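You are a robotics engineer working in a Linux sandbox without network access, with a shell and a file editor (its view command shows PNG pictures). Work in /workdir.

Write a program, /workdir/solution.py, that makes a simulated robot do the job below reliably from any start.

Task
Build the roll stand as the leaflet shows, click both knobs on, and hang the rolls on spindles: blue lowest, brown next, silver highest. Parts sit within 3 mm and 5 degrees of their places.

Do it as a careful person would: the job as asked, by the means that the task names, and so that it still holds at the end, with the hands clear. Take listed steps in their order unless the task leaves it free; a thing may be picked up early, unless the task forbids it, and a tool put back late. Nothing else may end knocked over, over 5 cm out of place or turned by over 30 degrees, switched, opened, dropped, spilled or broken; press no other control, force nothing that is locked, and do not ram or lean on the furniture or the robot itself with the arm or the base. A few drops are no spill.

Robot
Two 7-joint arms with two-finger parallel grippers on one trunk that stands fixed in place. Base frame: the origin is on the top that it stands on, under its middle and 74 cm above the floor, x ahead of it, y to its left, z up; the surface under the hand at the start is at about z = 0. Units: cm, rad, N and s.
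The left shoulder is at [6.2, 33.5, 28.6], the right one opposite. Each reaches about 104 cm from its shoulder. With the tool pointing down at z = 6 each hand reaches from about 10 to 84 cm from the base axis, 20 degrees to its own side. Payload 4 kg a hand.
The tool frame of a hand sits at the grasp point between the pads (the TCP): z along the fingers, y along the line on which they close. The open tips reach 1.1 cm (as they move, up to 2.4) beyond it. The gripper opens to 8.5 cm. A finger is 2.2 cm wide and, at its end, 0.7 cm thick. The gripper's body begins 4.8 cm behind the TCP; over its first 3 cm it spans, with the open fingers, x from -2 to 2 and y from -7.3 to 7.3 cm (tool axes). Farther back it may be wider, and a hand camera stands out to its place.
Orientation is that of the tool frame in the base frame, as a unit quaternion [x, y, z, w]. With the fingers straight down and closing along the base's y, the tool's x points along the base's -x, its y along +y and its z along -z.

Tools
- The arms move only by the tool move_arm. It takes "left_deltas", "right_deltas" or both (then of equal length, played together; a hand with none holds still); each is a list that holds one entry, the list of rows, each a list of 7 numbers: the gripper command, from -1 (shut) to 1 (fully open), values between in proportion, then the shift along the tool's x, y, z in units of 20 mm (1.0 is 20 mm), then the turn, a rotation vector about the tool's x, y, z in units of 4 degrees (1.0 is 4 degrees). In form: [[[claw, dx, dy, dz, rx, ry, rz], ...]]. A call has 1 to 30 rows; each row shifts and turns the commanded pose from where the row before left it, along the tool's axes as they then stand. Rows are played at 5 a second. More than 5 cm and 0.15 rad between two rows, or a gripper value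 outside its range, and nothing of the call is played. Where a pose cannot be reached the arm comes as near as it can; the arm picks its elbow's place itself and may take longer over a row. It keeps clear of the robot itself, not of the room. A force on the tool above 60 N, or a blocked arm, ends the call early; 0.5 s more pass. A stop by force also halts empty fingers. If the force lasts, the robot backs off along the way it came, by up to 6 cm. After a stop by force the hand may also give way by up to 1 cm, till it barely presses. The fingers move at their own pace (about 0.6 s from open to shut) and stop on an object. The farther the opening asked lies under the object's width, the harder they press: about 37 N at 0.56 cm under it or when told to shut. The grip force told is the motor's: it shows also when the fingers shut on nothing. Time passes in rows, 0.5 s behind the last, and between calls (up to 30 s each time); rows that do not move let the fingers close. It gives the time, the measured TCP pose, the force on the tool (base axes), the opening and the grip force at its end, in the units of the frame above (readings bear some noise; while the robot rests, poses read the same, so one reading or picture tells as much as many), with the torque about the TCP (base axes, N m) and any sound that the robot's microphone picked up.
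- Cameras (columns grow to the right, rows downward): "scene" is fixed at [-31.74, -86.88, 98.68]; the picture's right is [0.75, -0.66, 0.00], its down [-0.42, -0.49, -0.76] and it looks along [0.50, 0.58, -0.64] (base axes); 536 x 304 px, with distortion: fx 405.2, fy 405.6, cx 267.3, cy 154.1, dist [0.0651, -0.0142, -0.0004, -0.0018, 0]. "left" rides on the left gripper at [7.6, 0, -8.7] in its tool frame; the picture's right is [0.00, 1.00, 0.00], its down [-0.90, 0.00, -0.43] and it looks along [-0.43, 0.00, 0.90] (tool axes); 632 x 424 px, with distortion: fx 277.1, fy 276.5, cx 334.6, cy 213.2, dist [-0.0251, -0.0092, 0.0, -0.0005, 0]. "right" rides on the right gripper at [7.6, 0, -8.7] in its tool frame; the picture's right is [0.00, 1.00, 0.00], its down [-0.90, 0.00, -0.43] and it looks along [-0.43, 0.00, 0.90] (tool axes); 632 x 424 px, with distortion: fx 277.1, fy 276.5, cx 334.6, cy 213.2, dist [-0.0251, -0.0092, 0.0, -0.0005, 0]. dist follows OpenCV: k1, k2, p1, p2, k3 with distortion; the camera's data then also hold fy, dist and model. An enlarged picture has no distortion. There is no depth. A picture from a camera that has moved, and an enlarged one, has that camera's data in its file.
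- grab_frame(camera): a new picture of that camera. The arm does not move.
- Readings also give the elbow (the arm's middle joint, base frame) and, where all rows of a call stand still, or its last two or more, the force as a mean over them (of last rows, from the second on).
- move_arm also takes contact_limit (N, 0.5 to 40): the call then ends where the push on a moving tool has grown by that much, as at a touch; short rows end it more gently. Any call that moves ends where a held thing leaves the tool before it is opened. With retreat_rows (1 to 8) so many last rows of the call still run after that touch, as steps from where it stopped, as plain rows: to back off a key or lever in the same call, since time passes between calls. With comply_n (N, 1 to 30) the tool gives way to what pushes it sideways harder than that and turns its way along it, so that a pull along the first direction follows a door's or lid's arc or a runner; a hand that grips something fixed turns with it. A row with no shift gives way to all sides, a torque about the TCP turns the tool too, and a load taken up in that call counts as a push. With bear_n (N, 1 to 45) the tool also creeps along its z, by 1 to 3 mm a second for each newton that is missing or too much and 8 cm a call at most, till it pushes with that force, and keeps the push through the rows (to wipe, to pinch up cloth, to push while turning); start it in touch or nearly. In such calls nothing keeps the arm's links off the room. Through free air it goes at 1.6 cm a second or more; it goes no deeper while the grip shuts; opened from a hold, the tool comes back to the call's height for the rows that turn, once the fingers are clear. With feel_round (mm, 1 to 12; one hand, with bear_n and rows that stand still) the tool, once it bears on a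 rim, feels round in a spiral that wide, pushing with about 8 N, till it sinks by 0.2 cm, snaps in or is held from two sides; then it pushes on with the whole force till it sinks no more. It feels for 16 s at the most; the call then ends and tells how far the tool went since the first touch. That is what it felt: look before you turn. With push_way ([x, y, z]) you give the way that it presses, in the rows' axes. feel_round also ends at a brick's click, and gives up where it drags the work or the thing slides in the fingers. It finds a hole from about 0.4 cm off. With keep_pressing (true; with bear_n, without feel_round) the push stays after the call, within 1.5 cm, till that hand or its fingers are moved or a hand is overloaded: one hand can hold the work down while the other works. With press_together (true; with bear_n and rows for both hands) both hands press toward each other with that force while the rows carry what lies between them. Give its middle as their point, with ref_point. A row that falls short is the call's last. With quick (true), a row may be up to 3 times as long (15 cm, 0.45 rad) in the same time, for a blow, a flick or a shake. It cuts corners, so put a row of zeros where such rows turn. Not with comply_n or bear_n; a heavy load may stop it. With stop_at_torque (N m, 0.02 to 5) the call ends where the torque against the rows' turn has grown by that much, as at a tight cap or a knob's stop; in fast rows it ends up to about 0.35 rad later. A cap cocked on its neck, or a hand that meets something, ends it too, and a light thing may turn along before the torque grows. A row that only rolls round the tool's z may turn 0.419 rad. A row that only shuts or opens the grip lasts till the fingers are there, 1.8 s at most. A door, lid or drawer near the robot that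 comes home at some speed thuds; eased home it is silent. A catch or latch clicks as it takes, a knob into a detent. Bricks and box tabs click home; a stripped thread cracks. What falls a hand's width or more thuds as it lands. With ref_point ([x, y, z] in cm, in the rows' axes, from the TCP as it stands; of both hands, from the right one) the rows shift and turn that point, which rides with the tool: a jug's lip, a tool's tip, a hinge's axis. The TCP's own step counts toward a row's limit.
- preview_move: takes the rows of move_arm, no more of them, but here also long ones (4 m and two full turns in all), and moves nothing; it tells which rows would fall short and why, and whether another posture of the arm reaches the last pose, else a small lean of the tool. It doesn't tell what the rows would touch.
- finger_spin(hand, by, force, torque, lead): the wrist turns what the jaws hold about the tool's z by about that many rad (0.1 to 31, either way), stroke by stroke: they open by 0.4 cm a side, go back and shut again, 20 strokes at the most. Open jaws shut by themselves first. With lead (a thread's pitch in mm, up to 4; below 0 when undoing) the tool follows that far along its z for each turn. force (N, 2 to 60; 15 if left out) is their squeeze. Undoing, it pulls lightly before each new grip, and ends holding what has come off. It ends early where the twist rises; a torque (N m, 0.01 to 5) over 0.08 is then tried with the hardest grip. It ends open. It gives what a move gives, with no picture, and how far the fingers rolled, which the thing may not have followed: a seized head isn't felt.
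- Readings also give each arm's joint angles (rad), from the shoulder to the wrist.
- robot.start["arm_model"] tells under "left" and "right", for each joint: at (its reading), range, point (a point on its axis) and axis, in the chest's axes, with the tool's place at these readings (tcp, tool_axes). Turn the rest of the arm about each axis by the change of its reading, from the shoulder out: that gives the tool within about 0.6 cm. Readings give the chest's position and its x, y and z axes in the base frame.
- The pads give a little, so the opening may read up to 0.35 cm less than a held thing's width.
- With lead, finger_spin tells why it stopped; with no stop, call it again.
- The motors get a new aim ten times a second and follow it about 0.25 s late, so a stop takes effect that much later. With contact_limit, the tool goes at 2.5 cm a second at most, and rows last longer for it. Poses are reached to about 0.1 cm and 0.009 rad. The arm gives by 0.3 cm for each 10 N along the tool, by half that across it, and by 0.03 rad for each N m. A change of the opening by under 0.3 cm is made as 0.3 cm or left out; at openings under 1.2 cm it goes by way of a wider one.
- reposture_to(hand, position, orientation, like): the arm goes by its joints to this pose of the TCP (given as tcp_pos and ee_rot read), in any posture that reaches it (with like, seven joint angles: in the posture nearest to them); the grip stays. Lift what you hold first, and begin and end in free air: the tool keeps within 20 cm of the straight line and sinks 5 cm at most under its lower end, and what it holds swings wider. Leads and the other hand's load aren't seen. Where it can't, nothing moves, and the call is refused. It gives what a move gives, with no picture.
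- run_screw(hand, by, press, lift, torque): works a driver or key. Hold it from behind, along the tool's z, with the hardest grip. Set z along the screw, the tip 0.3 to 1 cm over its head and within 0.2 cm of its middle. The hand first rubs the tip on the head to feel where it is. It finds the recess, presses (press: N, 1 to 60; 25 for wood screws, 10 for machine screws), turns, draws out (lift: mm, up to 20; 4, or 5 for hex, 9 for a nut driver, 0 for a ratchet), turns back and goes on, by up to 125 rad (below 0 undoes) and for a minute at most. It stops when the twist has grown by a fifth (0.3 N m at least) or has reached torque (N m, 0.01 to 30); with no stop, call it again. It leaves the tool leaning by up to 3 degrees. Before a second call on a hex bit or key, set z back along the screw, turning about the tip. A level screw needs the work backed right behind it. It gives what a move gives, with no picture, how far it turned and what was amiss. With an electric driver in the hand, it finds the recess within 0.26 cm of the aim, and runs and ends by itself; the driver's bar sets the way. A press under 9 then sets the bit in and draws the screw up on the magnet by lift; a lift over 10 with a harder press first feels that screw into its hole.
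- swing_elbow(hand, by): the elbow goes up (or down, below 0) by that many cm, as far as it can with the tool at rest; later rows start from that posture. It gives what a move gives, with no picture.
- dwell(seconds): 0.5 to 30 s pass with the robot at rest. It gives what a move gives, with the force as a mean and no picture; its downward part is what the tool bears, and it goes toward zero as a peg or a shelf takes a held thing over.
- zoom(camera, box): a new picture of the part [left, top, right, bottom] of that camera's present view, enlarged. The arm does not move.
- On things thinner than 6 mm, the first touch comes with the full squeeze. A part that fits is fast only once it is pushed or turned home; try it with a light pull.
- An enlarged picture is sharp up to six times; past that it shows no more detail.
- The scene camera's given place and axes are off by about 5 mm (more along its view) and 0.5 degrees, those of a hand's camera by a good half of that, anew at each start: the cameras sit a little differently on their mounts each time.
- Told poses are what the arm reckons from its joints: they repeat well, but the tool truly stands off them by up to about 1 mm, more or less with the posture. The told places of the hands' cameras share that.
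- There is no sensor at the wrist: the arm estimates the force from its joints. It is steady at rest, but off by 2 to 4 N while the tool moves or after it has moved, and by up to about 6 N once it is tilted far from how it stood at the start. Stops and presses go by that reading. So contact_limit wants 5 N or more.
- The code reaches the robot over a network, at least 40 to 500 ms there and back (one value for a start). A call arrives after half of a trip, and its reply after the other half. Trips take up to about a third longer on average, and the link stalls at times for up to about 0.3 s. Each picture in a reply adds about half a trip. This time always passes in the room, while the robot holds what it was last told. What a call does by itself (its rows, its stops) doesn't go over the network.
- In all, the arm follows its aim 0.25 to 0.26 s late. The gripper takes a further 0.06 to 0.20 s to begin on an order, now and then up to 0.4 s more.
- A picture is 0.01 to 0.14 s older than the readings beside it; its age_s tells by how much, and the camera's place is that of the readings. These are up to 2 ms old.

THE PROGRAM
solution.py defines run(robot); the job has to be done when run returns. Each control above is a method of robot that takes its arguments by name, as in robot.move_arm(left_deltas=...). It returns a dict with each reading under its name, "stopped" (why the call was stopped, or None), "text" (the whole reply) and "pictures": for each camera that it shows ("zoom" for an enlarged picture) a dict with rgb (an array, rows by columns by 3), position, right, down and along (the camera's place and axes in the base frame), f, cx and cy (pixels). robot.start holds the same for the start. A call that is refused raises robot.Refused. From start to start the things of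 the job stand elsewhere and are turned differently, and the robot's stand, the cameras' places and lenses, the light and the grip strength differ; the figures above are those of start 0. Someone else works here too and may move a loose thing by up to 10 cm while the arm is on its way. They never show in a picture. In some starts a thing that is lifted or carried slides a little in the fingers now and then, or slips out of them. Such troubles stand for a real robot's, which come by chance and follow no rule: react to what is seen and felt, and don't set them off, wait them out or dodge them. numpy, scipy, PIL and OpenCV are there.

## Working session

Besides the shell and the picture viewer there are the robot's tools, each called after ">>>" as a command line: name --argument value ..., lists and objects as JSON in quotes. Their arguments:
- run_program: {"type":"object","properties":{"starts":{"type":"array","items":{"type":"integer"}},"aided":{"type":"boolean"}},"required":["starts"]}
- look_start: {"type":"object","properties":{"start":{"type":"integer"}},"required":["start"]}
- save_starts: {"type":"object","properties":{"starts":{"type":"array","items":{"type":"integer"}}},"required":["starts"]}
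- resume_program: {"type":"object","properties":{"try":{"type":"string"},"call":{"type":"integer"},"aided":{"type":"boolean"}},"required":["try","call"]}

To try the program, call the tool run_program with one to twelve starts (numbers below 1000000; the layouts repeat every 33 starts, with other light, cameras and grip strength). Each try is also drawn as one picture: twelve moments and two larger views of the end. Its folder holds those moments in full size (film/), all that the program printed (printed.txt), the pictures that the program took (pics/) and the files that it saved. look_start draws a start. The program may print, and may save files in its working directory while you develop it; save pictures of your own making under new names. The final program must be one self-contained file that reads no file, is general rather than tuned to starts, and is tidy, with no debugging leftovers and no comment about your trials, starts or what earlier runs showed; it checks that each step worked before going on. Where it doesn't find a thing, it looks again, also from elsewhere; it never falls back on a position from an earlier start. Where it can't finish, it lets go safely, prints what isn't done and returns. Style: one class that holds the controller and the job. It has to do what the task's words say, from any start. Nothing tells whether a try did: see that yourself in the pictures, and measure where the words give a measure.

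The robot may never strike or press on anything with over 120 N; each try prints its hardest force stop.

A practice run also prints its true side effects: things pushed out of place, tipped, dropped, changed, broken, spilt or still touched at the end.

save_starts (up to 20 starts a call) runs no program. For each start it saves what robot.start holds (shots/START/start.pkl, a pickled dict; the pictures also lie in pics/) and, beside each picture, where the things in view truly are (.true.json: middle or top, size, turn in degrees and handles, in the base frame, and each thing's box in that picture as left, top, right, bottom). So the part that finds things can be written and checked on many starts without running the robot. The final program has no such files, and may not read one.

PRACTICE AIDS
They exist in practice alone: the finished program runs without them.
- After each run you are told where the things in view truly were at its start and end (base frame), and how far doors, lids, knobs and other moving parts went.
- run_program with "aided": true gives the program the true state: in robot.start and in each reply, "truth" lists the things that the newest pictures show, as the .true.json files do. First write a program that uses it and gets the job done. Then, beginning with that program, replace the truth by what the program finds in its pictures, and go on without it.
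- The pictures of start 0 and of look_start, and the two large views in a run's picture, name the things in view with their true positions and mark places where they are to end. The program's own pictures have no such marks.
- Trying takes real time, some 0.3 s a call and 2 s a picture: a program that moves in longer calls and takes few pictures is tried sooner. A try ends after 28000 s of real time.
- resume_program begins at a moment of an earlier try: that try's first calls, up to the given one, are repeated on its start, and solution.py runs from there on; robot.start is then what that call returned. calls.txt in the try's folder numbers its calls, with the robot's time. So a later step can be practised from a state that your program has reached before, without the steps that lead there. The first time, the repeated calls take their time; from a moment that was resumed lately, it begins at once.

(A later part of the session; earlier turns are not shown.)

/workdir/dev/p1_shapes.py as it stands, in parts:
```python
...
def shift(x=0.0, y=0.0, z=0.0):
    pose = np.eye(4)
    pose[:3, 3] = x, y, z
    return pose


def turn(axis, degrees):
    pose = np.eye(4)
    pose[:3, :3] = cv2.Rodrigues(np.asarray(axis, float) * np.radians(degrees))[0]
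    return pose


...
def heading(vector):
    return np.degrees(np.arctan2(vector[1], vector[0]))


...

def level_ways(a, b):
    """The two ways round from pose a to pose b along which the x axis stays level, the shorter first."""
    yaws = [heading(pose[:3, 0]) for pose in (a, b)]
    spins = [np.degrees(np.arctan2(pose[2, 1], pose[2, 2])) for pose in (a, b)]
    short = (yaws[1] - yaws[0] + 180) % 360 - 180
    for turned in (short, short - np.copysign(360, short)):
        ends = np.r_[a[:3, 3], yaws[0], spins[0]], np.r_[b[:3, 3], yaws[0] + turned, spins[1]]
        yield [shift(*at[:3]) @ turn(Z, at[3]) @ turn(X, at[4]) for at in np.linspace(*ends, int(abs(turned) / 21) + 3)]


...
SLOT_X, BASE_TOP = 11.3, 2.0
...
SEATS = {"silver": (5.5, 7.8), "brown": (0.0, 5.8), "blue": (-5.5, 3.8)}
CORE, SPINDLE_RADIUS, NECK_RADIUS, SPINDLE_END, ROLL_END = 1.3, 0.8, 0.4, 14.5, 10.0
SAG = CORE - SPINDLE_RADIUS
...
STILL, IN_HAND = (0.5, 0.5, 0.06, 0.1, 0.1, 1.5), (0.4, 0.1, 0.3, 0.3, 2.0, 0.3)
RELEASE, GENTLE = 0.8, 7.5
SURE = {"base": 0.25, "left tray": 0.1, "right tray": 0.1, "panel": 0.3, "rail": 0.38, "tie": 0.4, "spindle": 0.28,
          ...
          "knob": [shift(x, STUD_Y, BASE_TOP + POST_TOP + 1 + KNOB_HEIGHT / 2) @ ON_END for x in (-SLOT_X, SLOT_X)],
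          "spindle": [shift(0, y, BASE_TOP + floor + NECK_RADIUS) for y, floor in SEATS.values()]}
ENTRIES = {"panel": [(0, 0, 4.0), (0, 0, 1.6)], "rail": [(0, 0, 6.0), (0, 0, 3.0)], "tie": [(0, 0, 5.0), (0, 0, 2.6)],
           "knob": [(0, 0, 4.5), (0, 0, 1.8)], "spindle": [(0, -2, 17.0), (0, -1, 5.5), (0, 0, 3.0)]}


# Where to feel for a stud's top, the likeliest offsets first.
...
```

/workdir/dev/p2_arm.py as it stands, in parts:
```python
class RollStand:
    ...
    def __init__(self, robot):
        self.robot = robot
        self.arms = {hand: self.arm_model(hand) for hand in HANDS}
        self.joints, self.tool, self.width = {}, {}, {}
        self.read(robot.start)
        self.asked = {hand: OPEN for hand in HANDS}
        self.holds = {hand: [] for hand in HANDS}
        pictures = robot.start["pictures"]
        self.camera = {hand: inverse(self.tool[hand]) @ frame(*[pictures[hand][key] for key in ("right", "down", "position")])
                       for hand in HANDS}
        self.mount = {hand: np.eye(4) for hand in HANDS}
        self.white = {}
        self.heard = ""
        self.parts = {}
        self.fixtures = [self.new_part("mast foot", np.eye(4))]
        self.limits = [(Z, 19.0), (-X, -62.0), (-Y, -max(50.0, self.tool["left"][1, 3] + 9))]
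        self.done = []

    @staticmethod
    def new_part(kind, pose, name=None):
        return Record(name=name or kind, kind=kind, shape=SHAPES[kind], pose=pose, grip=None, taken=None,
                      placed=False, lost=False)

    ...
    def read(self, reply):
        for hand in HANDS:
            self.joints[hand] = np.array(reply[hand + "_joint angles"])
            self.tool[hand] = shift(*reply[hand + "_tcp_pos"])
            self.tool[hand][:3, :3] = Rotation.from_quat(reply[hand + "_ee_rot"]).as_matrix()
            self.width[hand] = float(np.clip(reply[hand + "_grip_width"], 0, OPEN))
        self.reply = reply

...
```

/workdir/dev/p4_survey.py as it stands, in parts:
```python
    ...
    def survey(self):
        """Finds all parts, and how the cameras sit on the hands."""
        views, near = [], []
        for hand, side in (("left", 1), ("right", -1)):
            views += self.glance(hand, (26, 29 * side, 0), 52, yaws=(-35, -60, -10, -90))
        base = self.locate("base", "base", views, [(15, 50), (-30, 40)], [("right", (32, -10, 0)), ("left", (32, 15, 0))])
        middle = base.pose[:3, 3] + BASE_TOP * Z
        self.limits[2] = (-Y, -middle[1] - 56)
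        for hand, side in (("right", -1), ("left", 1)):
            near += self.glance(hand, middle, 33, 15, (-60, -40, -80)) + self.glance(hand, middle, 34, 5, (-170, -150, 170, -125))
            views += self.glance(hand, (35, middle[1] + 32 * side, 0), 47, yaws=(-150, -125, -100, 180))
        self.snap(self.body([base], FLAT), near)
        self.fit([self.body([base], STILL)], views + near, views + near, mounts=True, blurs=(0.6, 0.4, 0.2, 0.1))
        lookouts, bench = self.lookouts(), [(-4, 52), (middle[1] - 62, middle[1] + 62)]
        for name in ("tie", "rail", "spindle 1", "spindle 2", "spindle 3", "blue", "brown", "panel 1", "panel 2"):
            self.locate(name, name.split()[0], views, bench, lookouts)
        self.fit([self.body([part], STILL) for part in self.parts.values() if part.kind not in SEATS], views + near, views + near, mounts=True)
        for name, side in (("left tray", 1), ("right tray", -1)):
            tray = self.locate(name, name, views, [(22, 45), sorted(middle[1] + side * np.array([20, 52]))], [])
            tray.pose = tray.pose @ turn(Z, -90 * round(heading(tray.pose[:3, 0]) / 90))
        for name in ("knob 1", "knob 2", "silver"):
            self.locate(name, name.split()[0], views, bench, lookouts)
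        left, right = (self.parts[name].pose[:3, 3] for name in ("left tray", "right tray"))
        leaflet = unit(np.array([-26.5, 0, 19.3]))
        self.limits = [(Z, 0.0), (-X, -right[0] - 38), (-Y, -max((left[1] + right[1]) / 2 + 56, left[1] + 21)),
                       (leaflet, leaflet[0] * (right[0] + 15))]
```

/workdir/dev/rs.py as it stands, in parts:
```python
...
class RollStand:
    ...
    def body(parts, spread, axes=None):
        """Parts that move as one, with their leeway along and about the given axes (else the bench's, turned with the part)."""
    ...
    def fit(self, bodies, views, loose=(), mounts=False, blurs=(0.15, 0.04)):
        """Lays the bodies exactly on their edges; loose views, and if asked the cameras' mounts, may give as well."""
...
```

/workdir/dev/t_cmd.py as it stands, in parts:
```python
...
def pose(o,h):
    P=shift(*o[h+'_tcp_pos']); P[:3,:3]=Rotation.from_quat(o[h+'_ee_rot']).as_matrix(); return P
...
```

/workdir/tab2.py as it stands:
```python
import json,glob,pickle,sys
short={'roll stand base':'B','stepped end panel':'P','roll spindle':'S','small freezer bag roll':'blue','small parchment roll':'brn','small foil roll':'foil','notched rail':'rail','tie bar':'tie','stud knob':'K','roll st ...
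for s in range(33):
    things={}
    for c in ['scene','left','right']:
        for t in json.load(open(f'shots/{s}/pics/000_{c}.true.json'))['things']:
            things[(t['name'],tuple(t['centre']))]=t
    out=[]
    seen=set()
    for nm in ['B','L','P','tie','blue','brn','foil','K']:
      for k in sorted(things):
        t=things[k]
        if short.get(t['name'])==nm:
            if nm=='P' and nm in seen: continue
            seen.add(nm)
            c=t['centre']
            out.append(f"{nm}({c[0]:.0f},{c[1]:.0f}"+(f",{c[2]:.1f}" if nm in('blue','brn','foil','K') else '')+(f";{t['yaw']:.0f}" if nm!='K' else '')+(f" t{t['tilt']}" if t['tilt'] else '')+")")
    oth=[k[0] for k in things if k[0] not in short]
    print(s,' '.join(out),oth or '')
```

```bash
cd /workdir; cat dev/p6_job.py; cat dev/h_job.py dev/rec.py build.py; cat dev/t_blind.py dev/util.py
```

```text
    # ------------------------------------------------------------ building the stand

    def stand(self):
        """The base with all that is in its place, as one body."""
        base = self.parts["base"]
        return self.body([base] + [part for part in self.parts.values() if part.placed], (0.25, 0.25, 0.15, 0.15, 0.15, 0.6))

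    def spare(self, kind):
        """The parts of a kind that are not in their places yet."""
        return [part for part in self.parts.values() if part.kind == kind and not part.placed]

    def goals(self, kind, place):
        return twins(kind, self.parts["base"].pose @ place)

    def best_plan(self, kind, goals, hands=HANDS):
        plans = [plan for part in self.spare(kind) if (plan := self.plan(part, goals, hands))]
        return min(plans, key=lambda plan: plan.cost, default=None)

    def take(self, kind, goals):
        """A part of this kind in one of the hands: the one that is there already, else the easiest to take."""
        for part in self.spare(kind):
            if self.holder(part):
                return part
        plan = self.best_plan(kind, goals)
        if plan is None:
            raise Trouble(f"no hand can take the {kind}")
        self.pick(plan)
        return plan.part

    def face_stand(self):
        """The base is alike both ways round; chooses the way in which the arms can best do the rest."""
        base, parts, costs = self.parts["base"], self.parts, {}
        first = base.pose
        for turned in (0, 180):
            self.parts = {name: Record(**vars(part)) for name, part in parts.items()}
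            self.parts["base"].pose, costs[turned] = first @ turn(Z, turned), 0.0
            for kind, places in PLACES.items():
                for part, place in zip(self.spare(kind), places):
                    goals, hands = self.goals(kind, place), ["right"] if kind == "spindle" else HANDS
                    plan = self.plan(part, goals, hands)
                    costs[turned] += plan.cost if plan else 20.0
                    part.pose = goals[0]
        print("facing", costs)  # DEV
        self.parts, base.pose = parts, first @ turn(Z, min(costs, key=costs.get))

    def aim(self, hand, part, place, offset):
        """Brings the part to this offset from its place on the stand; gives the tool's pose for the place itself."""
        for _ in range(3):
            self.sight(hand, [self.stand()])
            base = self.parts["base"].pose
            above = base @ shift(*offset) @ place @ inverse(part.grip)
            off = gap(self.tool[hand], above)
            self.home_in(hand, above)
            if norm(off[:3]) < 0.3 and norm(off[3:]) < 1.0:
                break
        return base @ place @ inverse(part.grip)

    def lower(self, hand, target, force, beyond=0.4):
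        """Goes down until the load meets something; gives how far above the target that is."""
        self.play(hand, line([self.tool[hand], shift(z=-beyond) @ target], 0.25), contact_limit=force)
        return self.tool[hand][2, 3] - target[2, 3]

    def press(self, hand, force, **options):
        """Bears straight down with this force for a moment."""
        self.play(hand, [self.tool[hand]] * 3, bear_n=force, push_way=(-self.tool[hand][2, :3]).tolist(), **options)

    def misfit(self, part, place):
        """How far, at most, any point of the part lies from where it belongs."""
        goal = self.parts["base"].pose @ place
        points = part.shape.points if part.shape.solids[0].span else np.outer(part.shape.points[:, 0], X)
        return norm(moved(part.pose, points) - moved(goal, points)).max()

    def confirm(self, hand, parts, places):
        """Looks whether the parts that were let go sit in their places."""
        view = self.look(hand)
        bodies = [self.stand()] + [self.body([part], (0.15, 0.15, 0.3, 0.5, 0.5, 0.5)) for part in parts]
        for body in bodies:
            self.snap(body, [view])
        self.fit(bodies, [view])
        for part, place in zip(parts, places):
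            score, off = self.match(part, [view])[0], self.misfit(part, place)
            print("  confirm", part.name, round(score, 2), round(off, 2), gap(place, inverse(self.parts["base"].pose) @ part.pose))  # DEV
        for part, place in zip(parts, places):
            part.pose, part.placed = self.parts["base"].pose @ place, True

    def fit_on(self, kind, place):
        """Puts a part of the stand in its place."""
        part = self.take(kind, self.goals(kind, place))
        hand, delivery = self.holder(part), partial(self.delivery, kind)
        goal = self.easiest(hand, part, self.goals(kind, place), inverse(part.grip), part.shape.width + RELEASE, delivery, self.joints[hand])[1]
        if goal is None:
            raise Trouble(f"the {part.name} cannot be put in as it is held")
        place = inverse(self.parts["base"].pose) @ goal
        self.go(hand, delivery(goal @ inverse(part.grip)))
        target = self.aim(hand, part, place, ENTRIES[kind][-1])
        if kind == "knob":
            self.click_on(hand, part, target)
        else:
            height = self.lower(hand, target, 8)
            print("  lower", round(height, 2), self.reply[hand + "_force"], bool(self.reply["stopped"]))  # DEV
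            if height > 0.5:
                self.press(hand, 12, feel_round=3)
                print("  feel", gap(target, self.tool[hand]))  # DEV
            self.sight(hand, [self.stand()])
            print("  misfit", round(self.misfit(part, place), 2))  # DEV
            self.release(hand)
        self.confirm(hand, [part], [place])

    def click_on(self, hand, knob, target):
        """Feels for the stud with the knob's bore, and pushes the knob down until it snaps."""
        across = frame(np.cross(target[:3, 1], Z), target[:3, 1])[:3, :2]
        self.heard = ""
        for offset in PECKS:
            trial = shift(*across @ offset) @ target
            self.home_in(hand, shift(z=1.6) @ trial)
            height = self.lower(hand, trial, 6, 0.0)
            print(f"  ({offset} {height:.2f})", end="")  # DEV
            if height < 0.6:
                break
        else:
            raise Trouble("the knob does not find its stud")
        seated = shift(z=-height) @ self.tool[hand]
        self.lower(hand, seated, 30, 1.2)
        print("  push", gap(seated, self.tool[hand])[2], self.reply[hand + "_force"], self.heard)  # DEV
        top = moved(seated @ knob.grip, KNOB_HEIGHT / 2 * X)
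        self.release(hand)
        if "snap" not in self.heard:
            away = self.tool[hand]
            pressing = shift(*top - moved(away, tip_depth(0) * Z)) @ away
            self.fingers(hand, 0)
            self.move(hand, shift(z=2) @ pressing)
            self.lower(hand, pressing, 38, 1.3)
            print("  press", gap(pressing, self.tool[hand])[2], self.reply[hand + "_force"], self.heard)  # DEV
            self.play(hand, line([self.tool[hand], shift(z=2) @ pressing, away], 1.5))
            self.fingers(hand, knob.shape.width + RELEASE)

    # ------------------------------------------------------------ hanging the rolls

    def carrying_way(self, hand, spindle, place, start, joints, obstacles):
        """The spindle's pose in its place, and tool poses that lead there from the start with it kept level; or None."""
        hold, delivery = inverse(spindle.grip), partial(self.delivery, "spindle")
        load = moved(spindle.grip, np.vstack([SHAPES[kind].points[::12] for kind in ("spindle", "brown")]))
        goals = self.goals("spindle", place)
        choices = [choice for half in (goals[:len(goals) // 2], goals[len(goals) // 2:])
                   for choice in self.choices(hand, spindle, half, hold, spindle.shape.width + RELEASE, delivery, joints)]
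        for _, goal, _ in sorted(choices, key=lambda choice: choice[0]):
            stops = delivery(goal @ hold)
            for way in level_ways(start, stops[0] @ spindle.grip):
                way = [pose @ hold for pose in way]
                if self.hand_room(way, spindle.shape.width, obstacles, load, 1.0) >= 1.0 and self.passable(hand, joints, way + stops[1:], obstacles):
                    return goal, way + stops[1:]
        return None

    def meeting(self, roll, spindle, place):
        """A posture and the further stops for each hand, which bring the spindle into the roll high above the stand."""
        hand, other = self.holder(spindle), self.holder(roll)
        side = 1 if other == "left" else -1
        obstacles = {each: self.obstacles(each, alone=True) for each in HANDS}
        for spin, yaw, y, x in itertools.product((0, 20, -20, 40, -40), (0, 20, -20), (16, 6, 26), (34, 42, 28)):
            pose = shift(x, side * y, 24) @ turn(Z, 90 * side + yaw)
            tool, holding = pose @ inverse(spindle.grip), pose @ turn(X, spin) @ inverse(roll.grip)
            stops = [pose @ shift(x=-(ROLL_END + SPINDLE_END + 6)) @ inverse(spindle.grip), tool]
            leaving = [holding, holding @ shift(z=-7)]
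            posture = self.posture_for(other, leaving, obstacles[other])
            if posture is None or apart(carried(tool, hand_balls(spindle.shape.width)), carried(holding, hand_balls(roll.shape.width))) < 2:
                continue
            for joints in self.postures(hand, stops[0])[:3]:
                if self.passable(hand, joints, stops, obstacles[hand]):
                    threaded = self.follow(hand, joints, line(stops, 3.0))[-1]
                    found = self.carrying_way(hand, spindle, place, pose, threaded, obstacles[hand])
                    if found and apart(self.arm_balls(hand, threaded), self.arm_balls(other, posture)) > 3:
                        return {other: (posture, leaving[1:]), hand: (joints, found[1])}
        raise Trouble(f"the hands cannot bring a spindle and the {roll.name} roll together")

    def thread(self, roll, spindle, place):
        """Pushes the spindle through the roll until both ends stand out alike, and leaves the roll hanging on it."""
        hand, other = self.holder(spindle), self.holder(roll)
        ways = self.meeting(roll, spindle, place)
        self.make_way(other, [ways[other][0]])
        for each in (other, hand):
            self.travel(each, *ways[each], alone=True)
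            self.sight(each)
        centred = frame(roll.pose[:3, 0], spindle.pose[:3, 1], roll.pose[:3, 3])
        self.home_in(hand, centred @ shift(x=-(ROLL_END + SPINDLE_END + 1)) @ inverse(spindle.grip))
        stopped = self.play(hand, line([self.tool[hand], centred @ inverse(spindle.grip)], 1.0), contact_limit=6)
        print("  thread", gap(centred, spindle.pose), self.reply[hand + "_force"], stopped)  # DEV
        if stopped:
            raise Trouble("the spindle does not go into the roll")
        view = self.sight(other)
        body = self.body([spindle], (0.3, 0.3, 0.3, 0.1, 0.1, 0.1))
        self.snap(body, [view])
        self.fit([body], [view])
        print("  head", gap(roll.pose, spindle.pose), np.round(self.match(spindle, [view]), 2))  # DEV
        off = (spindle.pose[:3, 3] - roll.pose[:3, 3]) @ roll.pose[:3, 0]
        self.move(other, shift(*roll.pose[:3, 0] * off - SAG * Z) @ self.tool[other], step=0.3)
        self.release(other)
        self.holds[hand] = [spindle, roll]
        spindle.taken = spindle.grip
        roll.grip = roll.taken = inverse(self.tool[hand]) @ shift(z=-SAG) @ self.tool[hand] @ spindle.grip
        self.look(other)  # DEV
        self.sight(hand)

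    def take_pair(self, kind, place):
        """The roll in one hand and a spindle in the other."""
        roll, plans = self.parts[kind], []
        held = next((spindle for spindle in self.spare("spindle") if self.holder(spindle)), None)
        if held and self.holder(roll):
            return roll, held
        for hand in HANDS:
            if all(part.kind == "spindle" for part in self.holds[hand]) and all(part is roll for part in self.holds[OTHER[hand]]):
                pair = [self.best_plan("spindle", self.goals("spindle", place), [hand])] if held is None else []
                pair += [] if self.holder(roll) else [self.best_plan(kind, [], [OTHER[hand]])]
                plans += [pair] * all(pair)
        if not plans:
            raise Trouble(f"the hands cannot take the {kind} roll and a spindle")
        for plan in min(plans, key=lambda pair: sum(plan.cost for plan in pair) + 1.5 * (pair[0].hand == "left") * (pair[0].part is not roll)):
            self.pick(plan)
        return self.take_pair(kind, place)

    def hang(self, kind, place):
        """Puts a spindle through a roll, and lays it in its notches."""
        roll, spindle = self.take_pair(kind, place)
        hand, base = self.holder(spindle), self.parts["base"]
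        if self.holder(roll) != hand:
            self.thread(roll, spindle, place)
        found = self.carrying_way(hand, spindle, place, spindle.pose, self.joints[hand], self.obstacles(hand, alone=True))
        if found is None:
            raise Trouble(f"no level way for the {kind} roll")
        goal, stops = found
        print("  hang", np.round(angle(stops[-1][:3, 2], -Z)), self.reply["t"])  # DEV
        self.make_way(hand, self.follow(hand, self.joints[hand], line(stops, 3.0))[::-4])
        self.move(hand, *stops[1:-3], step=2.5)
        place = inverse(base.pose) @ goal
        for offset in ENTRIES["spindle"][1:]:
            target = self.aim(hand, spindle, place, offset)
        height = self.lower(hand, target, 6)
        print("  lower", round(height, 2), self.reply[hand + "_force"], bool(self.reply["stopped"]))  # DEV
        self.sight(hand, [self.stand()])
        self.release(hand)
        self.confirm(hand, [spindle, roll], [place, shift(z=-SAG) @ place])
def run(robot):
    robot = Rec(robot); first = 0
    if RESUME:
        j, first = restore(robot, RESUME)
    else:
        j = RollStand(robot); j.survey(); t = time.time(); j.face_stand()
        print('survey', j.reply['t'], round(time.time() - t, 1), *[gap(np.eye(4), m) for m in j.mount.values()])
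    steps = [(roll if kind == 'spindle' else kind, place) for kind, places in PLACES.items() for place, roll in zip(places, SEATS)]
    for k, (kind, place) in list(enumerate(steps))[first:]:
        dump(j, robot, k)
        (j.hang if kind in SEATS else j.fit_on)(kind, place)
    print(round(time.time() - robot.t0), round(robot.sim))
RESUME = '012_start71/ck_125.pkl'
import pickle, time, traceback
np.set_printoptions(precision=2, suppress=True, linewidth=200)
class Rec:
    def __init__(s, r):
        s._r = r; s.start = r.start; s.Refused = r.Refused; s.f = open('log.pkl', 'wb'); s.t0 = time.time(); s.sim = 0; s.n = 0
        s.put('start', {}, r.start)
    def put(s, n, k, o):
        if isinstance(o, dict):
            o = dict(o); o['pictures'] = {c: {a: (cv2.imencode('.png', b)[1] if a == 'rgb' else b) for a, b in p.items()} for c, p in o.get('pictures', {}).items()}
        pickle.dump((n, k, o), s.f); s.f.flush()
    def __getattr__(s, n):
        def f(**k):
            t = time.time()
            try:
                o = getattr(s._r, n)(**k)
            except s.Refused as e:
                s.put(n, k, str(e)); raise
            s.sim += time.time() - t; s.n += 1
            s.put(n, k, o)
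            return o
        return f
def dump(j, robot, k):
    pickle.dump((k, {a: b for a, b in vars(j).items() if a not in ("robot", "look", "sight")}), open(f'ck_{robot.n}.pkl', 'wb'))
def restore(robot, path):
    k, d = pickle.load(open('/workdir/runs/' + path, 'rb')); j = RollStand.__new__(RollStand); vars(j).update(d); j.robot = robot
    for p in j.parts.values(): p.shape = SHAPES[p.kind]
    vars(j).setdefault("heard", ""); robot.n = int(path.split('_')[-1][:-4])
    return j, k
def truth_check(j, robot):
    look = j.look
    def f(hand):
        o = robot.grab_frame(camera=hand); view = j.new_view(hand, o['pictures'][hand]); j.truth = o.get('truth', []); return view
    j.look = f; sight = j.sight
    def g(hand, *a, **k):
        r = sight(hand, *a, **k); compare(j); return r
    j.sight = g
def compare(j):
    things = j.truth if isinstance(j.truth, list) else j.truth.get('things', [])
    for p in j.holds['left'] + j.holds['right']:
        word = dict(silver='foil', brown='parch', blue='freezer').get(p.kind, p.kind)
        for t in things:
            if word in t['name'] and norm(np.array(t['centre']) - p.pose[:3, 3]) < 4:
                rise = t['foot_top_z'][1] - t['foot_top_z'][0] - t['size'][1]
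                print('    T', p.kind, p.pose[:3, 3] - t['centre'], 'rise %.2f est %.2f' % (rise, p.pose[2, 0] * t['size'][0]))
import sys,glob
src=''.join(open(f).read() for f in sorted(glob.glob('/workdir/dev/p[0-9]_*.py')))
open('/workdir/dev/rs.py','w').write(src)
if len(sys.argv)>1:
    src+='\n\n'+open('/workdir/dev/rec.py').read()+'\n'+open(sys.argv[1]).read()
open('/workdir/solution.py','w').write(src)
"""Kinematic dry run of the whole job on the true layouts, without pictures."""
from util import *
import json, glob, time, io, contextlib, traceback
from multiprocessing import Pool
class Fake:
    class Refused(Exception): pass
    def __init__(s,start): s.start=start; s.t=0; s.rep=0; s.least=(9,'')
    def bind(s,j): s.j=j; s.q={h:j.joints[h].copy() for h in HANDS}; s.w={h:8.5 for h in HANDS}
    def reply(s,stopped=None):
        o={'stopped':stopped,'t':round(s.t),'text':'chest axes'+' '*70}
        for h in HANDS:
            P=s.j.forward(h,s.q[h])[0]; o[h+'_joint angles']=s.q[h].tolist(); o[h+'_tcp_pos']=P[:3,3].tolist(); o[h+'_ee_rot']=Rotation.from_matrix(P[:3,:3]).as_quat().tolist(); o[h+'_grip_width']=s.w[h]; o[h+'_force']=[0,0,0]
        return o
    def move_arm(s,**k):
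        for h in HANDS:
            if h+'_deltas' in k:
                P=s.j.forward(h,s.q[h])[0]; rows=k[h+'_deltas'][0]; assert len(rows)<=30
                for r in rows:
                    st=np.array(r[1:])*[2,2,2,4,4,4]; assert norm(st[:3])<=5 and norm(st[3:])<=8.59,(st,)
                    P=P@motion(st); q=s.j.settle(h,s.q[h],P); a=s.j.arms[h]
                    if q is None or np.any(q<a.low-.06) or np.any(q>a.high+.03): return s.reply('joint limit')
                    s.q[h]=q; s.t+=.2
                w=(rows[-1][0]+1)*4.25
                if w<.01:
                    near=min(s.j.parts.values(),key=lambda p:distance(p.shape,moved(inverse(p.pose),moved(P,np.array([[0,0,1.3]]))))[0]-(.7 if p.kind in SEATS else 0)*1)
                    w=s.w[h] if s.j.holds[h] else near.shape.width
                s.w[h]=w; s.t+=.7
        return s.reply()
    def reposture_to(s,hand,like,**k):
        s.t+=np.abs(s.q[hand]-like).max()/.35; s.rep+=1; s.q[hand]=np.array(like); return s.reply()
    def dwell(s,**k): return s.reply()
class Blind(RollStand):
    def look(s,h): return None
    def snap(s,*a,**k): pass
    def fit(s,*a,**k): pass
    def match(s,*a,**k): return 1.0,100
    def lower(s,hand,target,force,beyond=0): s.play(hand,line([s.tool[hand],target],.25)); return 0.0
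def truth(n):
    things=[]
    for f in glob.glob(f'/workdir/shots/{n}/pics/*.true.json'):
        for t in json.load(open(f))['things']:
            if not any(t['name']==u['name'] and t['centre']==u['centre'] for u in things): things.append(t)
    return things
def setup(n):
    start=pickle.load(open(f'/workdir/shots/{n}/start.pkl','rb')); r=Fake(start); j=Blind(r); r.bind(j); count={}
    for t in truth(n):
        k,P=truepose(t)
        if 'draining' in t['name']:
            k='left tray' if t['size'][2]>3 else 'right tray'; P=shift(*t['centre'][:2],0)@turn(Z,t['yaw']+90)
        if k is None: continue
        if k in SEATS and 0<t['tilt']<8 and t['foot_top_z'][1]-t['foot_top_z'][0]>t['size'][1]+.3:
            rise=np.degrees(np.arcsin((t['foot_top_z'][1]-t['foot_top_z'][0]-t['size'][1])/20)); tray=[u for u in truth(n) if 'draining' in u['name'] and u['size'][2]>3]
            toward=P[:3,0]@(np.array(tray[0]['centre'])-P[:3,3]) if tray else 1
            P=P@turn(Y,-rise*np.sign(toward))
        if k=='knob' and t['tilt']==90: P=shift(*t['centre'])@turn(Z,t['yaw'])
        if k=='knob' and t['tilt']==180: P=P@turn(Z,180)
        count[k]=count.get(k,0)+1; name=f'{k} {count[k]}' if k in('panel','knob','spindle') else k
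        j.parts[name]=j.new_part(k,P,name)
    for k,c,at in (('knob',1,(18,-20)),('knob',2,(12,-10)),('silver',1,None)):
        if count.get(k,0)<c:
            name=f'{k} {c}' if at else k; j.parts[name]=j.new_part(k,shift(*at,1.05)@ON_END if at else shift(13,9,1.75)@turn(Z,60),name)
    for k,y in (('left tray',1),('right tray',-1)):
        if k not in j.parts: j.parts[k]=j.new_part(k,(j.parts['brown'].pose@shift(0,-3.3,-3.9) if y>0 else j.parts['tie'].pose@shift(0,-7.6,-2.3))@turn(Z,90))
    left,right=(j.parts[name].pose[:3,3] for name in('left tray','right tray')); leaflet=unit(np.array([-26.5,0,19.3]))
    j.limits=[(Z,0.0),(-X,-right[0]-38),(-Y,-max((left[1]+right[1])/2+56,left[1]+21)),(leaflet,leaflet[0]*(right[0]+15))]
    return r,j
def one(n):
    out=io.StringIO(); t=time.time(); r=Fake(None)
    with contextlib.redirect_stdout(out):
        try:
            r,j=setup(n); j.face_stand()
            for kind,places in PLACES.items():
                for place,roll in zip(places,SEATS): j.hang(roll,place) if kind=='spindle' else j.fit_on(kind,place)
            res='OK'
        except Trouble as e: res='TROUBLE '+str(e); print(traceback.format_exc(),{h:(j.tool[h][:3,3],j.joints[h]) for h in HANDS})
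        except Exception: res=traceback.format_exc()[-700:]
    L=out.getvalue().splitlines(); open(f'/tmp/blind_{n}.txt','w').write(out.getvalue())
    brief=' '.join(l.split()[0][:2]+l.split()[1][0].upper()+str(round(float(l.split()[2]),1)) for l in L if l.split()[0] in SHAPES)
    return f"{n} {res} t={r.t:.0f} rep={r.rep} cpu={time.time()-t:.0f} | {brief} | {[int(float(l.split()[1])) for l in L if l.startswith('  hang')]}"
if __name__=='__main__':
    ns=[int(a) for a in sys.argv[1:]] or range(33)
    with Pool(2) as p:
        for s in p.imap(one,ns): print(s,flush=True)
import pickle, cv2, numpy as np, sys
sys.path.insert(0,'/workdir/dev')
from rs import *
np.set_printoptions(precision=3, suppress=True, linewidth=200)
KIND={'roll stand base':'base','stepped end panel':'panel','roll spindle':'spindle','small freezer bag roll':'blue','small parchment roll':'brown','small foil roll':'silver','notched rail':'rail','tie bar':'tie','stud knob':'knob'}
def readlog(d):
    out=[]
    with open(d+'/log.pkl','rb') as f:
        while True:
            try: n,k,o=pickle.load(f)
            except (EOFError,pickle.UnpicklingError): break
            out.append((n,k,o))
    return out
def dec(o):
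    o=dict(o); o['pictures']={c:dict(p,rgb=cv2.imdecode(p['rgb'],1)) for c,p in o['pictures'].items()}
    return o
def truepose(t):
    k=KIND.get(t['name'])
    if k is None: return None,None
    P=shift(*t['centre'])@turn(Z,t['yaw'])
    if k=='base': P=P@shift(0,0,-1)
    if k=='panel': P=P@shift(0,0,-6.85)@UPRIGHT
    if k=='rail': P=P@UPRIGHT
    if k=='knob': P=P@frame(Z,Y)
    return k,P
class Dummy:
    class Refused(Exception): pass
    def __init__(s,start): s.start=start
```

```bash
cd /workdir; python3 tab2.py; ls runs; nproc; free -g
```

```text
0 B(32,3;-151) L(61,11;-91) P(42,36;-90) tie(44,-32;-90) blue(30,36,3.8;-90) brn(37,36,3.9;-90) foil(16,23,2.5;-171 t4) K(17,-36,1.1) 
1 B(27,19;-92) L(63,23;-91) P(41,52;-99) tie(44,-13;-90) blue(28,54,3.8;-99) brn(36,53,3.9;-99) foil(13,51,2.3;111 t6) K(12,-11,1.1) K(21,-6,2.1) 
2 B(30,14;62) L(63,10;-90) P(43,49;-92) tie(44,-22;-90) blue(31,49,3.8;-92) brn(38,49,3.9;-92) foil(14,47,2.4;-171 t4) K(9,-6,1.1) K(23,-18,2.1) 
3 B(32,-3;83) L(58,-4;-91) P(37,35;-87) tie(39,-37;-90) blue(25,34,3.8;-87) brn(32,34,3.9;-87) foil(11,22,2.5;-175 t4) K(4,-45,1.1) 
4 B(34,-12;91) L(62,-10;-90) P(38,21;-98) tie(42,-43;-91) blue(31,7,3.0;174) brn(33,22,3.9;-98) foil(8,18,2.4;151 t4) K(12,-27,1.1) K(13,-39,1.1) 
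5 B(37,14;-96) L(62,12;-90) P(44,45;-90) tie(44,-22;-90) blue(32,45,3.8;-90) brn(39,45,3.9;-90) foil(17,50,1.7;-89) K(15,-20,1.1) K(16,-7,1.1) 
6 B(29,22;-6) L(63,21;-90) P(44,57;-90) tie(44,-12;-90) blue(32,48,3.7;-88 t6) brn(39,57,3.9;-90) foil(15,47,1.7;101) K(7,-17,1.1) K(15,-14,1.1) 
7 B(25,-4;-91) L(57,-7;-90) P(38,32;-86) tie(38,-35;-91) blue(25,31,3.8;-86) brn(32,32,3.9;-86) foil(8,19,2.3;-28 t4) K(18,-41,2.1) 
8 B(30,-1;-88) L(58,1;-89) P(39,32;-88) tie(39,-37;-90) blue(26,32,3.8;-88) brn(34,32,3.9;-88) foil(11,21,2.4;-12 t4) 
9 B(32,-10;173) L(63,-6;-90) P(38,23;-86) tie(44,-42;-90) blue(26,22,3.8;-86) brn(33,23,3.9;-86) foil(10,21,2.4;18 t4) K(14,-38,1.1) K(25,-28,2.1) 
10 B(34,11;-96) L(62,12;-90) P(42,44;-98) tie(42,-25;-93) blue(30,46,3.8;-98) brn(37,45,3.9;-98) foil(14,49,2.4;16 t4) K(15,-11,1.1) K(22,-28,2.1) 
11 B(33,11;-1) L(63,9;-90) P(41,48;-93) tie(44,-22;-90) blue(29,49,3.8;-93) brn(36,49,3.9;-93) foil(17,37,2.7;-71) K(8,-16,1.1) K(10,-8,1.1) 
12 B(29,11;98) L(63,12;-89) P(40,52;-71) tie(44,-22;-90) blue(28,48,3.8;-71) brn(35,50,3.9;-71) foil(7,48,1.8;-72 t84) K(5,-20,1.1) K(11,-9,1.1) 
13 B(34,6;178) L(62,6;-90) P(41,39;-94) tie(44,-27;-89) blue(29,40,3.8;-94) brn(36,39,3.9;-94) foil(22,40,3.5;-94) K(17,-12,1.1) K(22,-35,2.1) 
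14 B(37,20;-6) L(62,22;-90) P(41,53;-99) tie(44,-12;-90) blue(29,55,3.8;-99) brn(36,54,3.9;-99) foil(12,54,2.3;-63 t5) K(19,-18,1.0 t90) K(23,-11,2.1) 
15 B(38,10;-92) L(62,13;-91) P(40,42;-89) tie(43,-26;-91) blue(16,55,3.0;16 t121) brn(35,42,3.9;-89) foil(20,29,3.0;83 t6) K(14,-16,1.1) K(21,-23,2.1) 
16 B(31,21;-12) L(62,22;-90) P(38,57;-88) tie(43,-11;-92) blue(25,56,3.8;-88) brn(32,56,3.9;-88) foil(11,50,2.4;60 t6) K(10,-14,1.1) K(24,-1,2.1) 
17 B(36,22;-89) L(62,22;-90) P(44,55;-90) tie(44,-11;-89) blue(32,55,3.8;-90) brn(39,55,3.9;-90) foil(14,50,1.7;115) K(10,2,1.1) K(17,1,1.1 t180) 
18 B(35,7;-84) L(62,6;-90) P(44,40;-90) tie(44,-28;-91) blue(32,49,3.6;-93 t6) brn(39,40,3.9;-90) foil(16,27,1.7;96) K(13,-28,1.1) K(18,-21,1.1) 
19 B(37,2;-78) L(63,5;-89) P(44,35;-90) tie(44,-32;-90) blue(32,35,3.8;-90) brn(39,35,3.9;-90) foil(19,42,1.7;-90) K(17,-21,1.1) K(22,-36,2.1) 
20 B(29,12;-161) L(63,5;-89) P(44,45;-90) tie(44,-22;-90) blue(32,45,3.8;-90) brn(39,45,3.9;-90) foil(16,38,1.7;-93) K(19,-7,1.1) 
21 B(33,21;24) L(62,22;-90) P(44,55;-87) tie(44,-12;-90) blue(31,54,3.8;-87) brn(38,54,3.9;-87) foil(14,51,1.7;-83) K(12,-11,1.1) K(24,-2,2.1) 
22 B(28,20;-15) L(62,22;-90) P(42,53;-87) tie(44,-12;-90) blue(30,52,3.8;-87) brn(37,53,3.9;-87) foil(17,54,2.6;152 t5) K(17,3,1.1) K(18,-7,1.1) 
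23 B(27,-2;-4) L(63,-3;-90) P(41,36;-80) tie(44,-32;-90) blue(29,33,3.8;-80) brn(36,35,3.9;-80) foil(17,12,1.7;10 t120) K(18,-20,1.1) K(21,-27,2.1) 
24 B(36,-6;4) L(62,2;-90) P(42,35;-85) tie(43,-36;-89) blue(30,34,3.8;-85) brn(37,35,3.9;-85) foil(15,21,2.4;4 t4) K(16,-34,1.1) K(22,-22,2.1) 
25 B(30,-11;168) L(62,-8;-90) P(42,28;-87) tie(44,-42;-90) blue(30,27,3.8;-87) brn(37,28,3.9;-87) foil(16,16,2.5;152 t5) K(16,-36,1.1) K(22,-41,2.1) 
26 B(28,23;-178) L(62,22;-90) P(41,60;-82) tie(44,-12;-90) blue(29,59,3.8;-82) brn(36,60,3.9;-82) foil(12,48,2.3;-130 t4) K(12,1,1.1) K(19,3,1.0 t90) 
27 B(33,-8;-2) L(62,-8;-90) P(44,25;-90) tie(43,-43;-91) blue(32,25,3.8;-90) brn(39,25,3.9;-90) K(15,-32,1.1) K(17,-40,1.1) 
28 B(30,23;-102) L(63,22;-89) P(44,55;-90) tie(43,-10;-87) blue(32,55,3.8;-90) brn(39,55,3.9;-90) foil(14,52,1.7;-98) K(6,-11,1.1) K(22,5,1.0 t90) 
29 B(30,13;84) L(61,17;-89) P(42,45;-92) tie(44,-22;-90) blue(29,46,3.8;-92) brn(37,46,3.9;-92) foil(22,46,3.5;-92) K(9,-23,1.1) K(15,-11,1.1) 
30 B(34,10;-18) L(62,14;-90) P(39,46;-95) tie(43,-25;-89) blue(26,46,3.8;-95) brn(33,46,3.9;-95) foil(8,44,2.3;9 t3) K(5,-23,1.1) K(22,-10,2.1) 
31 B(30,10;3) L(63,11;-91) P(43,44;-83) tie(44,-22;-90) blue(30,42,3.8;-83) brn(38,43,3.9;-83) foil(15,44,2.4;171 t4) K(11,-16,1.1) K(17,-10,1.1) 
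32 B(35,-11;-175) L(62,-8;-90) P(40,28;-77) tie(44,-44;-89) blue(28,25,3.8;-77) brn(35,27,3.9;-77) foil(15,17,2.4;-119 t6) K(17,-35,1.1) K(22,-47,2.1) 
002_start1
004_start4
005_start5
006_start5
007_start5
008_start17
009_start33
009_start37
009_start50
010_start45
010_start47
010_start48
010_start60
011_start38
011_start66
012_start68
012_start71
013_start71
014_start71
015_start71
016_start71
017_start71
018_start71
019_start71
2
               total        used        free      shared  buff/cache   available
Mem:               3           0           3           0           0           3
Swap:              0           0           0
```

View /workdir/start0/pics/000_scene.png

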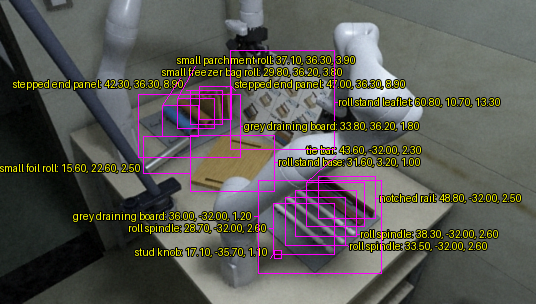

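```bash
cd /workdir; cp -r dev dev_bak3; python3 - <<'EOF'
import re
def sub(path, old, new, count=1):
    s=open(path).read(); assert s.count(old)>=1, (path, old); open(path,'w').write(s.replace(old,new,count))
p='dev/p1_shapes.py'
sub(p,'''def level_ways(a, b):''','''def levelled(pose):
    """The pose flat on the bench that has this one's place and heading."""
    return shift(*pose[:2, 3]) @ turn(Z, heading(pose[:3, 0]))


def level_ways(a, b):''')
sub(p,'''RELEASE, GENTLE = 0.8, 7.5''','''RELEASE, GENTLE = 0.6, 7.5''')
sub(p,'''          "spindle": [shift(0, y, BASE_TOP + floor + NECK_RADIUS) for y, floor in SEATS.values()]}''',
'''          **{roll: [shift(0, y, BASE_TOP + floor + NECK_RADIUS - SAG)] for roll, (y, floor) in SEATS.items()}}''')
sub(p,'''"spindle": [(0, -2, 17.0), (0, -1, 5.5), (0, 0, 3.0)]}

''','''**dict.fromkeys(SEATS, [(0, -2, 16.0), (0, -1, 6.0), (0, 0, 3.3)])}

# A spindle's way into a roll, as offsets from there: first alongside it, where both cameras see both, then through.
ASIDE, ALONGSIDE, BEFORE, BEGUN = (-26.0, 6.2, 0), (-4.5, 6.2, 0), (-26.0, 0, 0), (-23.0, 0, 0)

# How far a load may have slid in the fingers: along the tool's x and z, and about its y.
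SLIDES = [shift(x, 0, z) @ turn(Y, pitch) for x, z in ((0, 0), (0, 0.9), (-1, 0.3), (1, 0.3)) for pitch in (0, 8, -8, 16, -16, 26, -26)]
''')
p='dev/p2_arm.py'
sub(p,'''        self.done = []
''','''        self.stand_checked = False
''')
sub(p,'''grip=None, taken=None,
                      placed=False, lost=False)''','''grip=None, taken=None,
                      home=None, place=None, lost=False)''')
p='dev/p4_survey.py'
sub(p,'''        self.fit([self.body([base], STILL)], views + near, views + near, mounts=True, blurs=(0.6, 0.4, 0.2, 0.1))
''','''        base.pose = levelled(base.pose)
        self.fit([self.body([base], np.multiply(STILL, [1, 1, 0.3, 0.5, 0.5, 1]))], views + near, views + near, mounts=True, blurs=(0.6, 0.4, 0.2, 0.1))
''')
EOF
cd dev; ls; cat replay.py; cat t_survey.py 2>/dev/null | head -60
```

```text
calls.py
crop.py
h_exp1.py
h_exp2.py
h_exp3.py
h_job.py
h_panel.py
h_survey.py
kin0.py
mini.py
ortho.py
p1_shapes.py
p2_arm.py
p3_vision.py
p4_survey.py
p5_handle.py
p6_job.py
rec.py
replay.py
rs.py
t_blind.py
t_cal.py
t_cmd.py
t_col.py
t_dim.py
t_find.py
t_fing.py
t_fit.py
t_gamma.py
t_hyp.py
t_lens.py
t_res.py
t_room.py
util.py
"""Replays a logged run through its own solution.py and draws what the program believed on each picture: /tmp/ov/<run>_<call>.png"""
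import sys, os, pickle, cv2, numpy as np, runpy, io, contextlib
sys.path.insert(0,'/workdir/dev')
from util import readlog, dec
def replay(d, first=0, last=10**6, code=None, each=None):
    L=readlog('/workdir/runs/'+d); os.makedirs('/tmp/ov',exist_ok=True); os.chdir('/tmp/ov')
    G=runpy.run_path(code or f'/workdir/runs/{d}/solution.py'); g=G['run'].__globals__; R=g['RollStand']; state={}
    class Done(BaseException): pass
    class Player:
        class Refused(Exception): pass
        def __init__(s,r): s.start=dec(L[0][2]); s.n=0; s.t0=0; s.sim=0
        def __getattr__(s,n):
            def f(**k):
                flush(); s.n+=1
                if s.n>=len(L) or s.n>last: raise Done
                assert L[s.n][0]==n,(s.n,n,L[s.n][0])
                if isinstance(L[s.n][2],str): raise s.Refused(L[s.n][2])
                return dec(L[s.n][2])
            return f
    def flush():
        if 'v' in state:
            j,v,n=state.pop('v')
            if n>=first:
                if each: each(g,j,v,n)
                cv2.imwrite(f'/tmp/ov/{d}_{n}.png',draw(g,j,v))
    look=R.look
    def spy(j,*a,**k):
        v=look(j,*a,**k); state['v']=(j,v,j.robot.n); return v
    R.look=spy; g['Rec']=Player; g['dump']=lambda *a:None
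    try: G['run'](None)
    except Done: pass
    except Exception as e: print('ended:',repr(e))
    flush()
def draw(g,j,v,sc=2):
    im=np.uint8(np.clip(255*(v.image/255)**.7,0,255))[...,::-1].copy(); im=cv2.resize(im,None,fx=sc,fy=sc,interpolation=cv2.INTER_CUBIC)
    for p in j.parts.values():
        e=g['outline'](p,v,j.parts.values())
        for (u,w),r in zip((e.pixels+.5)*sc-.5,e.rim): cv2.circle(im,(int(u*16),int(w*16)),14,(0,255,0) if r else (255,0,255),-1,cv2.LINE_AA,4)
    return im
if __name__=='__main__':
    with contextlib.redirect_stdout(io.StringIO()) as out: replay(sys.argv[1],*map(int,sys.argv[2:4]))
    print(out.getvalue()[-200:])
```

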